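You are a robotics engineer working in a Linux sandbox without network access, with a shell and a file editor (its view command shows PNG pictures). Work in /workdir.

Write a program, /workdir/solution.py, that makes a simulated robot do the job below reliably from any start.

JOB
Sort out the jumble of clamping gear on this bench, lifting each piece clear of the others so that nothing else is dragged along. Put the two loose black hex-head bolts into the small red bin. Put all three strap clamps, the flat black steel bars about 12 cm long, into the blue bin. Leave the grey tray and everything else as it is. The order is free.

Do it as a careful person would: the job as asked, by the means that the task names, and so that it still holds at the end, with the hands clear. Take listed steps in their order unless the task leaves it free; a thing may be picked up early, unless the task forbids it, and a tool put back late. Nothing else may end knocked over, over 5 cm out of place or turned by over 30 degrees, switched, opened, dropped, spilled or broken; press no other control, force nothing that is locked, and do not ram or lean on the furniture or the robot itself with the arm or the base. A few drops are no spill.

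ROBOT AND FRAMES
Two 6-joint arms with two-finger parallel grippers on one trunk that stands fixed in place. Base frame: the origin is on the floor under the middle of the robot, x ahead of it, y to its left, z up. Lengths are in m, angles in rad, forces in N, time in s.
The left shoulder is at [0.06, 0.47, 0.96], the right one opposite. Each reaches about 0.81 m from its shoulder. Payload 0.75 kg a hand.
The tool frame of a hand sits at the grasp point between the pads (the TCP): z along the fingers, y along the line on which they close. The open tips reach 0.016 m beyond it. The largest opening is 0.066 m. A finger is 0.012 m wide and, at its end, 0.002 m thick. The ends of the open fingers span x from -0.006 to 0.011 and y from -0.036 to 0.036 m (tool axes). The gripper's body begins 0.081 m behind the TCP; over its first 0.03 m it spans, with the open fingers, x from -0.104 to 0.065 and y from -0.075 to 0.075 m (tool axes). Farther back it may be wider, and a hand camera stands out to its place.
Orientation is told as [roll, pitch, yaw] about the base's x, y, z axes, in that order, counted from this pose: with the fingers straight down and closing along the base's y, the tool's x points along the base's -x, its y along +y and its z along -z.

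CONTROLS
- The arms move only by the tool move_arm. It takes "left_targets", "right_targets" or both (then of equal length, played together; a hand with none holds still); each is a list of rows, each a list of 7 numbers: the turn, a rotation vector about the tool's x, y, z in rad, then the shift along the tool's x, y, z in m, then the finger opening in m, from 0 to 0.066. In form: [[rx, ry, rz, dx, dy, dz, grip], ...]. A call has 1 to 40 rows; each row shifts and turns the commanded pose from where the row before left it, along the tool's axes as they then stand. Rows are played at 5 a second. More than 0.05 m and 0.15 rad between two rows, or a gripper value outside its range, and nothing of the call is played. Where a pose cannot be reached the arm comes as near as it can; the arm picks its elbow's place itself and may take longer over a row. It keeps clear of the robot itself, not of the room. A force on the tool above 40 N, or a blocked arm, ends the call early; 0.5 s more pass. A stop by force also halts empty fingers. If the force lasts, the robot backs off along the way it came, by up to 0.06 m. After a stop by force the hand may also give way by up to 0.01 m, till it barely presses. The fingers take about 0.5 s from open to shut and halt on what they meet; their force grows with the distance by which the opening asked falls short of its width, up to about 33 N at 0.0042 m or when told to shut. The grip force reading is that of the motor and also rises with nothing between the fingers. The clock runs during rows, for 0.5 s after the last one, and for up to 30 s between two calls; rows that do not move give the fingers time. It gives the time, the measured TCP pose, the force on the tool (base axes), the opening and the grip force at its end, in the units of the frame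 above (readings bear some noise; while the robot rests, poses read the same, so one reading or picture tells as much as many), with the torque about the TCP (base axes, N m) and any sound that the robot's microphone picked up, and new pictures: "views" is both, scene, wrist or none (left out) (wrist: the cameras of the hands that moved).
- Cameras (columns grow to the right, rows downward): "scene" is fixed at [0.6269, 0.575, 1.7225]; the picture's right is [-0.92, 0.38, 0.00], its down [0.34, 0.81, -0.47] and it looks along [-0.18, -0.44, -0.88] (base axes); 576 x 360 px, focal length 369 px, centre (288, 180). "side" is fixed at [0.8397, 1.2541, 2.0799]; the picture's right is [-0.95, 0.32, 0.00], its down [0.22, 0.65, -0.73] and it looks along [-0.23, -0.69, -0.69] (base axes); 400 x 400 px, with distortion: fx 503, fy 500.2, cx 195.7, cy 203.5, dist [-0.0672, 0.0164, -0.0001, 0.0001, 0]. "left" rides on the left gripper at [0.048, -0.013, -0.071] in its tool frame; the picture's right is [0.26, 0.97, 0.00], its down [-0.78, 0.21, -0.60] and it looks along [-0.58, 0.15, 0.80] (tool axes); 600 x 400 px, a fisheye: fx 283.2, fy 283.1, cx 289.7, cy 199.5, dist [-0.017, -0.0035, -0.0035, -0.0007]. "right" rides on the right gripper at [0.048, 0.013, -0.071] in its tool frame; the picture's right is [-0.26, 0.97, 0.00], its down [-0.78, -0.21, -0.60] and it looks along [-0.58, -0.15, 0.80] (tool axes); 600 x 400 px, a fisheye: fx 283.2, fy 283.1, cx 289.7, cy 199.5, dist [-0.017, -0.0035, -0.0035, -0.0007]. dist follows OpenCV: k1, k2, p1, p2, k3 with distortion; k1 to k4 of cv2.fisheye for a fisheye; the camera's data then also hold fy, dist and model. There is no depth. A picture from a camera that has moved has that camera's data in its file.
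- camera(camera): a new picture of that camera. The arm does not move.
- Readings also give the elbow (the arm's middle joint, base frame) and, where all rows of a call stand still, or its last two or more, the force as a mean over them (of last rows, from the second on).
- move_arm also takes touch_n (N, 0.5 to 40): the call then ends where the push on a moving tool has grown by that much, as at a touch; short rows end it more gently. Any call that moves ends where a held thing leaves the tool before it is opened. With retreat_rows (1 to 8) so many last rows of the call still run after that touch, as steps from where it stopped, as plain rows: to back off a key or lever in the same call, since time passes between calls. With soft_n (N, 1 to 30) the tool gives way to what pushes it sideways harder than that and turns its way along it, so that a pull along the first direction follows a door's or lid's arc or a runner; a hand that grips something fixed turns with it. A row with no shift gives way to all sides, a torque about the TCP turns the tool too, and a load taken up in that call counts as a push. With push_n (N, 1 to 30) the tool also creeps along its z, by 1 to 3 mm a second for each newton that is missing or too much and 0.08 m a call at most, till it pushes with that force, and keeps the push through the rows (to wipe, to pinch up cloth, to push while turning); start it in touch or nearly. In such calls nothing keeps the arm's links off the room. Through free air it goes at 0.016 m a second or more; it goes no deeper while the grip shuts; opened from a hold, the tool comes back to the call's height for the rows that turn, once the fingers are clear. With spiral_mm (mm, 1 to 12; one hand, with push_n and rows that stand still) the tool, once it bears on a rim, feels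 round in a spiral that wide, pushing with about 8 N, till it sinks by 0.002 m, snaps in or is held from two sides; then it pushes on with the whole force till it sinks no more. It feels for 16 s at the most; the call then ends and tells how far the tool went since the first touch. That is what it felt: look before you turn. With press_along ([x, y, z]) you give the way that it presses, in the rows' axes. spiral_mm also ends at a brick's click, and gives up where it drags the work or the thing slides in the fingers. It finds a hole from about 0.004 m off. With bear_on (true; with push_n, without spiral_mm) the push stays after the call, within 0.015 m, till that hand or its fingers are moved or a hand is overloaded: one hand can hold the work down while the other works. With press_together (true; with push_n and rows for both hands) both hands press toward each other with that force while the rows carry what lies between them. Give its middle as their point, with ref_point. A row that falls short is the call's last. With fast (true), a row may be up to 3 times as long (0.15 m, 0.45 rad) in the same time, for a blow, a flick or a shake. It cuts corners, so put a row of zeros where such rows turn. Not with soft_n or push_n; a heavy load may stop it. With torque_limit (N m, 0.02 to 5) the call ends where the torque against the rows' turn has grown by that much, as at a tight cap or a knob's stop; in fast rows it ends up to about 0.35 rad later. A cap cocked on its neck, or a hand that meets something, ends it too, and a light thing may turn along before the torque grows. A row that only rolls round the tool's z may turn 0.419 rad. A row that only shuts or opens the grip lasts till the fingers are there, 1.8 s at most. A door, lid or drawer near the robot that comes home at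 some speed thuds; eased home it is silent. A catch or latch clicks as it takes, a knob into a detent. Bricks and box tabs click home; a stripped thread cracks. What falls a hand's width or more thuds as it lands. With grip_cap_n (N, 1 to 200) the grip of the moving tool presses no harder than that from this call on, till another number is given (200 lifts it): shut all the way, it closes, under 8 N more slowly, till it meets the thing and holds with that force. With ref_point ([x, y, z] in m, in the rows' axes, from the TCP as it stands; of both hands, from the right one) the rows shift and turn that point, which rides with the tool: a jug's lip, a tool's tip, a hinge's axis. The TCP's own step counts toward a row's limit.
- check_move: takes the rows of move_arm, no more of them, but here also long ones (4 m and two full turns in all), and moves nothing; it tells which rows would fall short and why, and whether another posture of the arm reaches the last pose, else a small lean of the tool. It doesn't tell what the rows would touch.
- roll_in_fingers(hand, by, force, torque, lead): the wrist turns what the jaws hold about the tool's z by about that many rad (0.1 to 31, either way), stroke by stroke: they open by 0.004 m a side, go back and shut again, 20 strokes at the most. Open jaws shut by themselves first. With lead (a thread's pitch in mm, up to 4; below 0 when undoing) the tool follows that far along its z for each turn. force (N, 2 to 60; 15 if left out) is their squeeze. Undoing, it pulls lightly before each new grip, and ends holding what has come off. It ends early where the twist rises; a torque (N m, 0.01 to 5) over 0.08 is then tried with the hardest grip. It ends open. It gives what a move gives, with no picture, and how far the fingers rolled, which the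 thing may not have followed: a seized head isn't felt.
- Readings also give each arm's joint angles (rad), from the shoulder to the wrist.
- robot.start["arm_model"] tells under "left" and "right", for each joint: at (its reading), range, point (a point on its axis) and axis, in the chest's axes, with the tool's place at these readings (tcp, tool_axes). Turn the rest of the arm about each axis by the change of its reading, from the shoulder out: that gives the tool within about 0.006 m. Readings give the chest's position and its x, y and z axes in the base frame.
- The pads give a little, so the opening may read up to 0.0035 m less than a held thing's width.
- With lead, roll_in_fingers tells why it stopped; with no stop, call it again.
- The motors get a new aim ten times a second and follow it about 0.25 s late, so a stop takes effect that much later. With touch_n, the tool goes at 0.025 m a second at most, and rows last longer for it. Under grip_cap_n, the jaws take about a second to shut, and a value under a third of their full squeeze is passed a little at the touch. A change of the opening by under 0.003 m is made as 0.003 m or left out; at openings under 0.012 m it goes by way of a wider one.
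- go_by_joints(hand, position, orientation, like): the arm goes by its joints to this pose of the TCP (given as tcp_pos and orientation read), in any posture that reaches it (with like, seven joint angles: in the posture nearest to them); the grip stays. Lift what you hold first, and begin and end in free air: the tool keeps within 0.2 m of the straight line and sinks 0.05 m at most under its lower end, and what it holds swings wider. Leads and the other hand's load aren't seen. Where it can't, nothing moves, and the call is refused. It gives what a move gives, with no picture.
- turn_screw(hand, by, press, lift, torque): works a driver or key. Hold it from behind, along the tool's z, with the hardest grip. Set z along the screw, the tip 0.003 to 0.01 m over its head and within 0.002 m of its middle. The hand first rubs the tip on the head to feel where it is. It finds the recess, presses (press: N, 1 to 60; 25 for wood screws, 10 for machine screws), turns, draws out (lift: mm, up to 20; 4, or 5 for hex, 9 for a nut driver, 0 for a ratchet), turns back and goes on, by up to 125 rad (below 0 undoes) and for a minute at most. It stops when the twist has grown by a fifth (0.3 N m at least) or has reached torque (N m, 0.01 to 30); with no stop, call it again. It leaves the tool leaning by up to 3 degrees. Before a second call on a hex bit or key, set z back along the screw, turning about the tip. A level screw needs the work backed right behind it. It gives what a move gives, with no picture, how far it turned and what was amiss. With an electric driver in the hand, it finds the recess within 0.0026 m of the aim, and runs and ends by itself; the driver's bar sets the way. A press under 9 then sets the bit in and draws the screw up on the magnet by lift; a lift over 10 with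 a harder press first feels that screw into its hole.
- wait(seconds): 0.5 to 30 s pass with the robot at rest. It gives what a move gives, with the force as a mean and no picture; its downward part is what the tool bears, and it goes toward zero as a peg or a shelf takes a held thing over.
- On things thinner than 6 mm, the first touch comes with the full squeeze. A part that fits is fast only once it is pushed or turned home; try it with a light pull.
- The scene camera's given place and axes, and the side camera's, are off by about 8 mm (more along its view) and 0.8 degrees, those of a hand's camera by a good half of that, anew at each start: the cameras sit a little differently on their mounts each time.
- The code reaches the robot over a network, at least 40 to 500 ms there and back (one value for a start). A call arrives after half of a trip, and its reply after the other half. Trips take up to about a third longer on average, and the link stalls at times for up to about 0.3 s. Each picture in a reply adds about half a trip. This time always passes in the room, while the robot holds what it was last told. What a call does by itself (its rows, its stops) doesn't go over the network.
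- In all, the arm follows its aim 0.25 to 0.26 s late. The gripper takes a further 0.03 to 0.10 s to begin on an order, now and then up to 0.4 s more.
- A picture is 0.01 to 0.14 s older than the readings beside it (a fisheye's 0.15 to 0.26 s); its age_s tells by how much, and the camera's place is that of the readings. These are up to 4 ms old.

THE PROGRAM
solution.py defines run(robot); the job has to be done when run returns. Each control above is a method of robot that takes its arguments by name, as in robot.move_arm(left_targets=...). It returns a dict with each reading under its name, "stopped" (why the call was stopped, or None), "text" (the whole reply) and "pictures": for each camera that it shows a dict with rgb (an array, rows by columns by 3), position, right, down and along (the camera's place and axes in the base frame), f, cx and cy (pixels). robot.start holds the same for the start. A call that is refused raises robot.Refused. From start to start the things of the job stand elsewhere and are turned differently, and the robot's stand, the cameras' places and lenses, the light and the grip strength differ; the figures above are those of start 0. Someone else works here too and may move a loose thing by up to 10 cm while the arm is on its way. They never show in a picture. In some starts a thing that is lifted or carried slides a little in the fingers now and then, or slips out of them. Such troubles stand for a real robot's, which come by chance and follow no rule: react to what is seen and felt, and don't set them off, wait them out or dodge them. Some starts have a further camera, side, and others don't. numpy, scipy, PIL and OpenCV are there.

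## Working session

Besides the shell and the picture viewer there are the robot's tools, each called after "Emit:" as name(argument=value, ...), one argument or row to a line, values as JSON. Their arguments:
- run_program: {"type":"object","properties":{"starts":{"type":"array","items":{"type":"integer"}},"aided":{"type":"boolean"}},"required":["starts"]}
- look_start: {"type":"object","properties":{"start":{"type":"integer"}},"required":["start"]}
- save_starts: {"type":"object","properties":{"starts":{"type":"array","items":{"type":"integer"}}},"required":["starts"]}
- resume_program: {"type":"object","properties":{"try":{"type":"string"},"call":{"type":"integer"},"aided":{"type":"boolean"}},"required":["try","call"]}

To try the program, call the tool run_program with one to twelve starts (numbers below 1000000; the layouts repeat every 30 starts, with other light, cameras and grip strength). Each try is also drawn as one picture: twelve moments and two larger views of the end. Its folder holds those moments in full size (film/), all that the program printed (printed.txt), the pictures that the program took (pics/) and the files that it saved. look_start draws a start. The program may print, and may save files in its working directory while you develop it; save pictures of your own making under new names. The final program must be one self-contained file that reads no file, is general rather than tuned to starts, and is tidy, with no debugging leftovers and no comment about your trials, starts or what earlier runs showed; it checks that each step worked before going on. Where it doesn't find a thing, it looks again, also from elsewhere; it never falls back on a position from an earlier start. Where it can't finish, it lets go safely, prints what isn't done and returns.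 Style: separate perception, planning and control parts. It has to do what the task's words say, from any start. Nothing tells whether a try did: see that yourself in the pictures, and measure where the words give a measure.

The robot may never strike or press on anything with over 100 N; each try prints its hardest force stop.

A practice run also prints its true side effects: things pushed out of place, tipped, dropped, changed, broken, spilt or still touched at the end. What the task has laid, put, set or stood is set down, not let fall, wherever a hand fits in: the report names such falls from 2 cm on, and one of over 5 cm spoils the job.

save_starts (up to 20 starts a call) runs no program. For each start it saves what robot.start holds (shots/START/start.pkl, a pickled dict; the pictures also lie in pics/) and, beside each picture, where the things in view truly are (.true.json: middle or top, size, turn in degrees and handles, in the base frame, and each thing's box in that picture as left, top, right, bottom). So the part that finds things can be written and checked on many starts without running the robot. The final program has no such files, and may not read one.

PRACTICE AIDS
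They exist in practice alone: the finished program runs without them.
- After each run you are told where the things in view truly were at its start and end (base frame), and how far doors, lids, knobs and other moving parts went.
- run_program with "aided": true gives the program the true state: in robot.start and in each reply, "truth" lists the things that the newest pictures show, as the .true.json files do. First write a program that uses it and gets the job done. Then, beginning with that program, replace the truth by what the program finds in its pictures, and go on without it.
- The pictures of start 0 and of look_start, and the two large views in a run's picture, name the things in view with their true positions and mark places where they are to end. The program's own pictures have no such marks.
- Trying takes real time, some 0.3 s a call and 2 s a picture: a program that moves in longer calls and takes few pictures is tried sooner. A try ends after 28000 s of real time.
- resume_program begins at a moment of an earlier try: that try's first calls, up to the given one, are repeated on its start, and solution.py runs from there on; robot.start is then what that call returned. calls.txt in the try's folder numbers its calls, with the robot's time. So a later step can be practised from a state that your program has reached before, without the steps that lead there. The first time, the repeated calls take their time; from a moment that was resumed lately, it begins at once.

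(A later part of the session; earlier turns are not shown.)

Emit:
run_program(
  starts=[212,213,214,215,216,217],
)

```text
start 212: the program ran to its end; ended at 515 s after 166 calls; force stops 1, the hardest at 40 N; side effects: none; picture: runs/033_start212/film.png
truly, at the start (base frame, m): long hex bolt middle [0.375, -0.085, 0.791], turned -120.0 degrees; reject bin middle [0.412, -0.341, 0.806], turned 18.0 degrees; long hex bolt middle [0.438, -0.08, 0.791], turned -70.0 degrees; strap clamp middle [0.424, 0.097, 0.799], turned 180.0 degrees; parts bin middle [0.667, 0.209, 0.812], turned -113.0 degrees; strap clamp middle [0.375, 0.024, 0.799], turned -90.0 degrees; strap clamp middle [0.438, 0.024, 0.799], turned -90.0 degrees; first bench front tapping arm lower bar middle [0.293, 0.0, 1.335], turned to -0.0 degrees (shut 9.0, open -56.0); first bench front tapping arm elbow middle [0.509, -0.105, 1.24], turned to -0.0 degrees (shut -64.0, open 236.0); first bench front tapping arm gas spring rod middle [0.454, -0.016, 1.283], turned to -0.0 degrees (shut -80.0, open 80.0); report tray middle [0.405, -0.01, 0.793], turned -90.0 degrees; first bench front tapping arm gas spring middle [0.363, 0.029, 1.385], slid to -0.0 (shut -0.12, open 0.12); empty tap holder middle [-0.01, 0.149, 1.273], turned -180.0 degrees; first bench front tapping arm upper bar middle [0.297, -0.001, 1.431], turned to -0.0 degrees (shut -61.0, open 14.0); first bench front tapping arm chuck middle [-0.01, 0.149, 1.31], turned to -0.0 degrees (shut 0.0, open 360.0); first bench front tapping arm housing middle [0.657, 0.145, 1.095], turned to 0.0 degrees (shut -110.0, open 110.0)
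truly, at the end (base frame, m): long hex bolt middle [0.403, -0.315, 0.792], turned -163.0 degrees; reject bin middle [0.413, -0.341, 0.806], turned 18.0 degrees; long hex bolt middle [0.416, -0.353, 0.79], turned 8.0 degrees; strap clamp middle [0.656, 0.254, 0.799], turned 168.0 degrees; parts bin middle [0.667, 0.209, 0.812], turned -113.0 degrees; strap clamp middle [0.632, 0.184, 0.799], turned -33.0 degrees; strap clamp middle [0.668, 0.205, 0.799], turned -30.0 degrees; empty tap holder middle [0.395, 0.39, 0.813], turned 180.0 degrees; setting block middle [0.625, -0.34, 0.802], turned -132.0 degrees; shop rag middle [0.617, -0.209, 0.789], its own corners [[0.656, -0.14, 0.787], [0.57, -0.192, 0.777], [0.645, -0.28, 0.777], [0.561, -0.197, 0.777]], 40% lying open; first bench rear tapping arm housing middle [0.62, -0.57, 1.095], turned to 0.0 degrees (shut -110.0, open 110.0); adjustable wrench middle [0.737, -0.177, 0.784], turned -140.0 degrees; first bench front tapping arm housing middle [0.657, 0.145, 1.095], turned to -0.0 degrees (shut -110.0, open 110.0); report tray middle [0.406, -0.011, 0.793], turned -90.0 degrees; first bench rear tapping arm power switch middle [0.718, -0.449, 1.19], turned to 0.0 degrees (shut 0.0, open 90.0); first bench front tapping arm power switch middle [0.733, 0.28, 1.19], turned to 0.0 degrees (shut 0.0, open 90.0)
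truly, parts that move: first bench front tapping arm lower bar turns from 9 (shut) to -56 (open) degrees: -0 at the start, -0 to -0 on the way, -0 at the end; first bench front tapping arm elbow turns from -64 (shut) to 236 (open) degrees: -0 at the start, -0 to -0 on the way, 0 at the end; first bench front tapping arm gas spring rod turns from -80 (shut) to 80 (open) degrees: -0 at the start, -0 to -0 on the way, -0 at the end; first bench front tapping arm gas spring slides from -120 (shut) to 120 (open) mm: -0 at the start, -0 to -0 on the way, -0 at the end; first bench front tapping arm upper bar turns from -61 (shut) to 14 (open) degrees: -0 at the start, -0 to -0 on the way, -0 at the end; first bench front tapping arm chuck turns from 0 (shut) to 360 (open) degrees: -0 at the start, -0 to -0 on the way, -0 at the end; first bench front tapping arm housing turns from -110 (shut) to 110 (open) degrees: 0 at the start, 0 to 0 on the way, -0 at the end; first bench rear tapping arm housing turns from -110 (shut) to 110 (open) degrees: 0 at the start, 0 to 0 on the way, 0 at the end
Setback: the strap clamp slipped out
Setback: the strap clamp slipped out

start 213: the program ran to its end; ended at 452 s after 166 calls; force stops 0; side effects: none; picture: runs/033_start213/film.png
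truly, at the start (base frame, m): long hex bolt middle [0.375, -0.085, 0.791], turned -120.0 degrees; reject bin middle [0.382, -0.399, 0.806], turned 134.0 degrees; long hex bolt middle [0.438, -0.08, 0.791], turned -70.0 degrees; strap clamp middle [0.424, 0.097, 0.799], turned 180.0 degrees; parts bin middle [0.609, 0.264, 0.812], turned -34.0 degrees; strap clamp middle [0.375, 0.024, 0.799], turned -90.0 degrees; strap clamp middle [0.438, 0.024, 0.799], turned -90.0 degrees; first bench front tapping arm elbow middle [0.509, -0.105, 1.24], turned to -0.0 degrees (shut -64.0, open 236.0); report tray middle [0.405, -0.01, 0.793], turned -90.0 degrees; first bench front tapping arm lower bar middle [0.293, 0.0, 1.335], turned to -0.0 degrees (shut 9.0, open -56.0); first bench front tapping arm gas spring rod middle [0.454, -0.016, 1.283], turned to -0.0 degrees (shut -80.0, open 80.0); first bench front tapping arm gas spring middle [0.363, 0.029, 1.385], slid to -0.0 (shut -0.12, open 0.12); empty tap holder middle [-0.01, 0.149, 1.273], turned 180.0 degrees; first bench front tapping arm chuck middle [-0.01, 0.149, 1.31], turned to -0.0 degrees (shut 0.0, open 360.0); first bench front tapping arm upper bar middle [0.297, -0.001, 1.431], turned to -0.0 degrees (shut -61.0, open 14.0); shop rag middle [0.617, -0.209, 0.789], its own corners [[0.656, -0.14, 0.787], [0.57, -0.193, 0.777], [0.645, -0.281, 0.777], [0.561, -0.198, 0.777]], 40% lying open
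truly, at the end (base frame, m): long hex bolt middle [0.401, -0.379, 0.791], turned 135.0 degrees; reject bin middle [0.382, -0.399, 0.806], turned 134.0 degrees; long hex bolt middle [0.365, -0.418, 0.788], turned -30.0 degrees; strap clamp middle [0.581, 0.211, 0.799], turned -45.0 degrees; parts bin middle [0.609, 0.264, 0.812], turned -34.0 degrees; strap clamp middle [0.624, 0.278, 0.799], turned -54.0 degrees; strap clamp middle [0.597, 0.248, 0.799], turned -52.0 degrees; empty tap holder middle [0.395, 0.39, 0.813], turned 180.0 degrees; setting block middle [0.625, -0.34, 0.802], turned -132.0 degrees; first bench rear tapping arm housing middle [0.62, -0.57, 1.095], turned to 0.0 degrees (shut -110.0, open 110.0); shop rag middle [0.617, -0.209, 0.789], its own corners [[0.656, -0.14, 0.787], [0.57, -0.193, 0.777], [0.645, -0.281, 0.777], [0.561, -0.198, 0.777]], 40% lying open; first bench rear tapping arm power switch middle [0.717, -0.45, 1.19], turned to 0.0 degrees (shut 0.0, open 90.0); first bench front tapping arm housing middle [0.657, 0.145, 1.095], turned to 0.0 degrees (shut -110.0, open 110.0); adjustable wrench middle [0.737, -0.177, 0.784], turned -140.0 degrees; first bench front tapping arm power switch middle [0.733, 0.28, 1.19], turned to 0.0 degrees (shut 0.0, open 90.0); report tray middle [0.406, -0.011, 0.793], turned -90.0 degrees
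truly, parts that move: first bench front tapping arm elbow turns from -64 (shut) to 236 (open) degrees: -0 at the start, -0 to -0 on the way, -0 at the end; first bench front tapping arm lower bar turns from 9 (shut) to -56 (open) degrees: -0 at the start, -0 to -0 on the way, -0 at the end; first bench front tapping arm gas spring rod turns from -80 (shut) to 80 (open) degrees: -0 at the start, -0 to -0 on the way, -0 at the end; first bench front tapping arm gas spring slides from -120 (shut) to 120 (open) mm: -0 at the start, -0 to -0 on the way, -0 at the end; first bench front tapping arm chuck turns from 0 (shut) to 360 (open) degrees: -0 at the start, -0 to -0 on the way, -0 at the end; first bench front tapping arm upper bar turns from -61 (shut) to 14 (open) degrees: -0 at the start, -0 to -0 on the way, -0 at the end; first bench rear tapping arm housing turns from -110 (shut) to 110 (open) degrees: 0 at the start, 0 to 0 on the way, 0 at the end; first bench right drawer slides from 0 (shut) to 380 (open) mm: 0 at the start, 0 to 0 on the way, 0 at the end
Setback: the bolt slipped out
Setback: the bolt slipped out

start 214: the program ran to its end; ended at 343 s after 134 calls; force stops 0; side effects: none; picture: runs/033_start214/film.png
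truly, at the start (base frame, m): long hex bolt middle [0.425, -0.085, 0.791], turned -120.0 degrees; reject bin middle [0.527, -0.289, 0.806], turned 105.0 degrees; long hex bolt middle [0.488, -0.08, 0.791], turned -70.0 degrees; strap clamp middle [0.474, 0.097, 0.799], turned 180.0 degrees; parts bin middle [0.651, 0.289, 0.812], turned 84.0 degrees; strap clamp middle [0.425, 0.024, 0.799], turned -90.0 degrees; strap clamp middle [0.488, 0.024, 0.799], turned -90.0 degrees; report tray middle [0.455, -0.01, 0.793], turned -90.0 degrees; first bench front tapping arm elbow middle [0.559, -0.105, 1.24], turned to -0.0 degrees (shut -64.0, open 236.0); first bench front tapping arm gas spring rod middle [0.504, -0.016, 1.283], turned to -0.0 degrees (shut -80.0, open 80.0); first bench front tapping arm lower bar middle [0.343, 0.0, 1.335], turned to -0.0 degrees (shut 9.0, open -56.0); empty tap holder middle [0.445, 0.39, 0.813], turned 180.0 degrees; empty tap holder middle [0.04, 0.149, 1.273], turned -180.0 degrees; first bench front tapping arm gas spring middle [0.413, 0.029, 1.385], slid to -0.0 (shut -0.12, open 0.12); first bench front tapping arm housing middle [0.707, 0.145, 1.095], turned to 0.0 degrees (shut -110.0, open 110.0); first bench front tapping arm chuck middle [0.04, 0.149, 1.31], turned to -0.0 degrees (shut 0.0, open 360.0)
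truly, at the end (base frame, m): long hex bolt middle [0.51, -0.292, 0.792], turned -76.0 degrees; reject bin middle [0.527, -0.289, 0.806], turned 105.0 degrees; long hex bolt middle [0.547, -0.282, 0.792], turned -83.0 degrees; strap clamp middle [0.685, 0.285, 0.799], turned 96.0 degrees; parts bin middle [0.651, 0.289, 0.812], turned 84.0 degrees; strap clamp middle [0.593, 0.295, 0.799], turned -86.0 degrees; strap clamp middle [0.632, 0.289, 0.799], turned -76.0 degrees; empty tap holder middle [0.445, 0.39, 0.813], turned 180.0 degrees; setting block middle [0.675, -0.34, 0.802], turned -132.0 degrees; first bench rear tapping arm housing middle [0.67, -0.57, 1.095], turned to 0.0 degrees (shut -110.0, open 110.0); shop rag middle [0.667, -0.209, 0.789], its own corners [[0.706, -0.14, 0.787], [0.62, -0.192, 0.777], [0.695, -0.28, 0.777], [0.611, -0.197, 0.777]], 40% lying open; first bench right drawer middle [0.5, -0.216, 0.602], slid to 0.0 (shut 0.0, open 0.38); first bench front tapping arm housing middle [0.707, 0.145, 1.095], turned to 0.0 degrees (shut -110.0, open 110.0); first bench left drawer middle [0.5, 0.216, 0.602], slid to 0.0 (shut 0.0, open 0.38); first bench rear tapping arm power switch middle [0.768, -0.449, 1.19], turned to 0.0 degrees (shut 0.0, open 90.0); adjustable wrench middle [0.787, -0.177, 0.784], turned -140.0 degrees
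truly, parts that move: first bench front tapping arm elbow turns from -64 (shut) to 236 (open) degrees: -0 at the start, -0 to -0 on the way, -0 at the end; first bench front tapping arm gas spring rod turns from -80 (shut) to 80 (open) degrees: -0 at the start, -0 to -0 on the way, -0 at the end; first bench front tapping arm lower bar turns from 9 (shut) to -56 (open) degrees: -0 at the start, -0 to -0 on the way, -0 at the end; first bench front tapping arm gas spring slides from -120 (shut) to 120 (open) mm: -0 at the start, -0 to -0 on the way, -0 at the end; first bench front tapping arm housing turns from -110 (shut) to 110 (open) degrees: 0 at the start, 0 to 0 on the way, 0 at the end; first bench front tapping arm chuck turns from 0 (shut) to 360 (open) degrees: -0 at the start, -0 to -0 on the way, -0 at the end; first bench rear tapping arm housing turns from -110 (shut) to 110 (open) degrees: 0 at the start, 0 to 0 on the way, 0 at the end; first bench left drawer slides from 0 (shut) to 380 (open) mm: 0 at the start, 0 to 0 on the way, 0 at the end

start 215: the program ran to its end; ended at 478 s after 145 calls; force stops 0; side effects: none; picture: runs/033_start215/film.png
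truly, at the start (base frame, m): long hex bolt middle [0.275, -0.035, 0.791], turned -120.0 degrees; reject bin middle [0.348, -0.196, 0.806], turned 114.0 degrees; long hex bolt middle [0.338, -0.03, 0.791], turned -70.0 degrees; strap clamp middle [0.324, 0.147, 0.799], turned 180.0 degrees; parts bin middle [0.598, 0.275, 0.812], turned -86.0 degrees; strap clamp middle [0.275, 0.074, 0.799], turned -90.0 degrees; strap clamp middle [0.338, 0.074, 0.799], turned -90.0 degrees; first bench front tapping arm gas spring rod middle [0.354, 0.034, 1.283], turned to -0.0 degrees (shut -80.0, open 80.0); first bench rear tapping arm housing middle [0.52, -0.52, 1.095], turned to 0.0 degrees (shut -110.0, open 110.0); first bench front tapping arm housing middle [0.557, 0.195, 1.095], turned to 0.0 degrees (shut -110.0, open 110.0); first bench front tapping arm lower bar middle [0.193, 0.05, 1.335], turned to -0.0 degrees (shut 9.0, open -56.0); first bench front tapping arm gas spring middle [0.263, 0.079, 1.385], slid to -0.0 (shut -0.12, open 0.12); first bench front tapping arm elbow middle [0.409, -0.055, 1.24], turned to -0.0 degrees (shut -64.0, open 236.0); first bench front tapping arm upper bar middle [0.197, 0.049, 1.431], turned to -0.0 degrees (shut -61.0, open 14.0); first bench front tapping arm power switch middle [0.633, 0.33, 1.19], turned to 0.0 degrees (shut 0.0, open 90.0); report tray middle [0.305, 0.04, 0.793], turned -90.0 degrees
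truly, at the end (base frame, m): long hex bolt middle [0.373, -0.185, 0.791], turned -68.0 degrees; reject bin middle [0.348, -0.196, 0.806], turned 114.0 degrees; long hex bolt middle [0.326, -0.205, 0.792], turned -75.0 degrees; strap clamp middle [0.621, 0.268, 0.799], turned 97.0 degrees; parts bin middle [0.593, 0.274, 0.812], turned -85.0 degrees; strap clamp middle [0.552, 0.266, 0.799], turned -75.0 degrees; strap clamp middle [0.575, 0.27, 0.799], turned -73.0 degrees; setting block middle [0.525, -0.29, 0.802], turned -132.0 degrees; shop rag middle [0.517, -0.159, 0.789], its own corners [[0.556, -0.09, 0.787], [0.47, -0.142, 0.777], [0.545, -0.23, 0.777], [0.461, -0.147, 0.777]], 40% lying open; empty tap holder middle [0.295, 0.44, 0.813], turned 180.0 degrees; first bench rear tapping arm housing middle [0.52, -0.52, 1.095], turned to 0.0 degrees (shut -110.0, open 110.0); adjustable wrench middle [0.637, -0.127, 0.784], turned -140.0 degrees; first bench front tapping arm power switch middle [0.633, 0.33, 1.19], turned to 0.0 degrees (shut 0.0, open 90.0); first bench right drawer middle [0.35, -0.166, 0.602], slid to 0.0 (shut 0.0, open 0.38); first bench front tapping arm housing middle [0.557, 0.195, 1.095], turned to 0.0 degrees (shut -110.0, open 110.0); first bench front tapping arm elbow middle [0.409, -0.055, 1.24], turned to -0.0 degrees (shut -64.0, open 236.0)
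truly, parts that move: first bench front tapping arm gas spring rod turns from -80 (shut) to 80 (open) degrees: -0 at the start, -0 to -0 on the way, -0 at the end; first bench rear tapping arm housing turns from -110 (shut) to 110 (open) degrees: 0 at the start, 0 to 0 on the way, 0 at the end; first bench front tapping arm housing turns from -110 (shut) to 110 (open) degrees: 0 at the start, 0 to 0 on the way, 0 at the end; first bench front tapping arm lower bar turns from 9 (shut) to -56 (open) degrees: -0 at the start, -0 to -0 on the way, -0 at the end; first bench front tapping arm gas spring slides from -120 (shut) to 120 (open) mm: -0 at the start, -0 to -0 on the way, -0 at the end; first bench front tapping arm elbow turns from -64 (shut) to 236 (open) degrees: -0 at the start, -0 to -0 on the way, -0 at the end; first bench front tapping arm upper bar turns from -61 (shut) to 14 (open) degrees: -0 at the start, -0 to -0 on the way, -0 at the end; first bench front tapping arm power switch turns from 0 (shut) to 90 (open) degrees: 0 at the start, 0 to 0 on the way, 0 at the end
Setback: the strap clamp slipped out

start 216: the program ran to its end; ended at 327 s after 137 calls; force stops 0; side effects: none; picture: runs/033_start216/film.png
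truly, at the start (base frame, m): long hex bolt middle [0.425, -0.085, 0.791], turned -120.0 degrees; reject bin middle [0.386, -0.26, 0.806], turned -172.0 degrees; long hex bolt middle [0.488, -0.08, 0.791], turned -70.0 degrees; strap clamp middle [0.474, 0.097, 0.799], turned 180.0 degrees; parts bin middle [0.641, 0.301, 0.812], turned 161.0 degrees; strap clamp middle [0.425, 0.024, 0.799], turned -90.0 degrees; strap clamp middle [0.488, 0.024, 0.799], turned -90.0 degrees; first bench front tapping arm lower bar middle [0.343, 0.0, 1.335], turned to -0.0 degrees (shut 9.0, open -56.0); empty tap holder middle [0.445, 0.39, 0.813], turned 180.0 degrees; first bench front tapping arm gas spring rod middle [0.504, -0.016, 1.283], turned to -0.0 degrees (shut -80.0, open 80.0); first bench front tapping arm elbow middle [0.559, -0.105, 1.24], turned to -0.0 degrees (shut -64.0, open 236.0); report tray middle [0.455, -0.01, 0.793], turned -90.0 degrees; first bench front tapping arm housing middle [0.707, 0.145, 1.095], turned to 0.0 degrees (shut -110.0, open 110.0); first bench front tapping arm gas spring middle [0.413, 0.029, 1.385], slid to -0.0 (shut -0.12, open 0.12); first bench front tapping arm upper bar middle [0.347, -0.001, 1.431], turned to -0.0 degrees (shut -61.0, open 14.0); empty tap holder middle [0.04, 0.149, 1.273], turned -180.0 degrees
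truly, at the end (base frame, m): long hex bolt middle [0.379, -0.232, 0.791], turned -169.0 degrees; reject bin middle [0.386, -0.26, 0.806], turned -172.0 degrees; long hex bolt middle [0.389, -0.283, 0.792], turned 1.0 degrees; strap clamp middle [0.666, 0.359, 0.799], turned 162.0 degrees; parts bin middle [0.641, 0.301, 0.812], turned 161.0 degrees; strap clamp middle [0.623, 0.242, 0.799], turned -39.0 degrees; strap clamp middle [0.646, 0.317, 0.799], turned -37.0 degrees; empty tap holder middle [0.445, 0.39, 0.813], turned 180.0 degrees; setting block middle [0.675, -0.34, 0.802], turned -132.0 degrees; first bench rear tapping arm housing middle [0.67, -0.57, 1.095], turned to 0.0 degrees (shut -110.0, open 110.0); shop rag middle [0.667, -0.209, 0.789], its own corners [[0.706, -0.14, 0.787], [0.62, -0.192, 0.777], [0.695, -0.28, 0.777], [0.611, -0.197, 0.777]], 40% lying open; first bench front tapping arm housing middle [0.707, 0.145, 1.095], turned to 0.0 degrees (shut -110.0, open 110.0); first bench rear tapping arm power switch middle [0.768, -0.449, 1.19], turned to 0.0 degrees (shut 0.0, open 90.0); adjustable wrench middle [0.787, -0.177, 0.784], turned -140.0 degrees; report tray middle [0.456, -0.011, 0.793], turned -90.0 degrees; first bench front tapping arm power switch middle [0.783, 0.28, 1.19], turned to 0.0 degrees (shut 0.0, open 90.0)
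truly, parts that move: first bench front tapping arm lower bar turns from 9 (shut) to -56 (open) degrees: -0 at the start, -0 to -0 on the way, -0 at the end; first bench front tapping arm gas spring rod turns from -80 (shut) to 80 (open) degrees: -0 at the start, -0 to -0 on the way, -0 at the end; first bench front tapping arm elbow turns from -64 (shut) to 236 (open) degrees: -0 at the start, -0 to -0 on the way, -0 at the end; first bench front tapping arm housing turns from -110 (shut) to 110 (open) degrees: 0 at the start, 0 to 0 on the way, 0 at the end; first bench front tapping arm gas spring slides from -120 (shut) to 120 (open) mm: -0 at the start, -0 to -0 on the way, -0 at the end; first bench front tapping arm upper bar turns from -61 (shut) to 14 (open) degrees: -0 at the start, -0 to -0 on the way, -0 at the end; first bench rear tapping arm housing turns from -110 (shut) to 110 (open) degrees: 0 at the start, 0 to 0 on the way, 0 at the end; first bench right drawer slides from 0 (shut) to 380 (open) mm: 0 at the start, 0 to 0 on the way, 0 at the end

start 217: the program ran to its end; ended at 385 s after 134 calls; force stops 0; side effects: none; picture: runs/033_start217/film.png
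truly, at the start (base frame, m): long hex bolt middle [0.375, -0.085, 0.791], turned -120.0 degrees; reject bin middle [0.489, -0.262, 0.806], turned -14.0 degrees; long hex bolt middle [0.438, -0.08, 0.791], turned -70.0 degrees; strap clamp middle [0.424, 0.097, 0.799], turned 180.0 degrees; parts bin middle [0.601, 0.279, 0.812], turned 118.0 degrees; strap clamp middle [0.375, 0.024, 0.799], turned -90.0 degrees; strap clamp middle [0.438, 0.024, 0.799], turned -90.0 degrees; first bench front tapping arm elbow middle [0.509, -0.105, 1.24], turned to -0.0 degrees (shut -64.0, open 236.0); report tray middle [0.405, -0.01, 0.793], turned -90.0 degrees; first bench front tapping arm gas spring rod middle [0.454, -0.016, 1.283], turned to -0.0 degrees (shut -80.0, open 80.0); first bench front tapping arm lower bar middle [0.293, 0.0, 1.335], turned to -0.0 degrees (shut 9.0, open -56.0); empty tap holder middle [0.395, 0.39, 0.813], turned 180.0 degrees; first bench front tapping arm housing middle [0.657, 0.145, 1.095], turned to 0.0 degrees (shut -110.0, open 110.0); first bench front tapping arm gas spring middle [0.363, 0.029, 1.385], slid to -0.0 (shut -0.12, open 0.12); empty tap holder middle [-0.01, 0.149, 1.273], turned -180.0 degrees; shop rag middle [0.617, -0.209, 0.789], its own corners [[0.656, -0.14, 0.787], [0.57, -0.192, 0.777], [0.645, -0.28, 0.777], [0.561, -0.197, 0.777]], 40% lying open
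truly, at the end (base frame, m): long hex bolt middle [0.483, -0.28, 0.792], turned -173.0 degrees; reject bin middle [0.489, -0.262, 0.806], turned -14.0 degrees; long hex bolt middle [0.494, -0.244, 0.792], turned -13.0 degrees; strap clamp middle [0.591, 0.268, 0.799], turned -70.0 degrees; parts bin middle [0.601, 0.279, 0.812], turned 118.0 degrees; strap clamp middle [0.548, 0.251, 0.799], turned -71.0 degrees; strap clamp middle [0.622, 0.288, 0.799], turned -80.0 degrees; empty tap holder middle [0.395, 0.39, 0.813], turned 180.0 degrees; setting block middle [0.625, -0.34, 0.802], turned -132.0 degrees; first bench rear tapping arm housing middle [0.62, -0.57, 1.095], turned to 0.0 degrees (shut -110.0, open 110.0); shop rag middle [0.617, -0.209, 0.789], its own corners [[0.656, -0.14, 0.787], [0.57, -0.192, 0.777], [0.645, -0.28, 0.777], [0.561, -0.197, 0.777]], 40% lying open; first bench rear tapping arm power switch middle [0.718, -0.449, 1.19], turned to 0.0 degrees (shut 0.0, open 90.0); first bench front tapping arm housing middle [0.657, 0.145, 1.095], turned to 0.0 degrees (shut -110.0, open 110.0); adjustable wrench middle [0.737, -0.177, 0.784], turned -140.0 degrees; first bench right drawer middle [0.45, -0.216, 0.602], slid to 0.0 (shut 0.0, open 0.38); first bench front tapping arm power switch middle [0.733, 0.28, 1.19], turned to 0.0 degrees (shut 0.0, open 90.0)
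truly, parts that move: first bench front tapping arm elbow turns from -64 (shut) to 236 (open) degrees: -0 at the start, -0 to -0 on the way, -0 at the end; first bench front tapping arm gas spring rod turns from -80 (shut) to 80 (open) degrees: -0 at the start, -0 to -0 on the way, -0 at the end; first bench front tapping arm lower bar turns from 9 (shut) to -56 (open) degrees: -0 at the start, -0 to -0 on the way, -0 at the end; first bench front tapping arm housing turns from -110 (shut) to 110 (open) degrees: 0 at the start, 0 to 0 on the way, 0 at the end; first bench front tapping arm gas spring slides from -120 (shut) to 120 (open) mm: -0 at the start, -0 to -0 on the way, -0 at the end; first bench rear tapping arm housing turns from -110 (shut) to 110 (open) degrees: 0 at the start, 0 to 0 on the way, 0 at the end; first bench rear tapping arm power switch turns from 0 (shut) to 90 (open) degrees: 0 at the start, 0 to 0 on the way, 0 at the end; first bench left drawer slides from 0 (shut) to 380 (open) mm: 0 at the start, 0 to 0 on the way, 0 at the end
```

```bash
cd /workdir; cp solution.py dev/safe_033.py; cat dev/inbin.py; python3 dev/inbin.py <<'E'
212 .413 -.341 18 .403 -.315 .416 -.353 .667 .209 -113 .656 .254 .632 .184 .668 .205
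213 .382 -.399 134 .401 -.379 .365 -.418 .609 .264 -34 .581 .211 .624 .278 .597 .248
214 .527 -.289 105 .51 -.292 .547 -.282 .651 .289 84 .685 .285 .593 .295 .632 .289
215 .348 -.196 114 .373 -.185 .326 -.205 .593 .274 -85 .621 .268 .552 .266 .575 .27
216 .386 -.26 -172 .379 -.232 .389 -.283 .641 .301 161 .666 .359 .623 .242 .646 .317
217 .489 -.262 -14 .483 -.28 .494 -.244 .601 .279 118 .591 .268 .548 .251 .622 .288
E
md5sum solution.py
```

```text
import numpy as np,sys
# line: start  red x y yaw  b b  blue x y yaw  c c c
for l in sys.stdin:
    v=list(map(float,l.split())); out=[]
    for (x,y,a),pts,half in ((v[1:4],v[4:8],(.051,.066)),(v[8:11],v[11:17],(.0785,.106))):
        a=np.radians(a); R=np.array([[np.cos(a),-np.sin(a)],[np.sin(a),np.cos(a)]])
        out.append(((half-np.abs((np.reshape(pts,(-1,2))-(x,y))@R)).min(1)*1e3).round().astype(int).tolist())
    print(int(v[0]),'mm inside the nearest wall: bolts',out[0],'clamps',out[1])
212 mm inside the nearest wall: bolts [38, 50] clamps [41, 42, 75]
213 mm inside the nearest wall: bolts [38, 41] clamps [46, 74, 77]
214 mm inside the nearest wall: bolts [49, 45] clamps [72, 48, 77]
215 mm inside the nearest wall: bolts [39, 42] clamps [70, 64, 76]
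216 mm inside the nearest wall: bolts [37, 43] clamps [43, 44, 78]
217 mm inside the nearest wall: bolts [47, 47] clamps [73, 46, 77]
80d18149395600f156327b036238365c  solution.py
```

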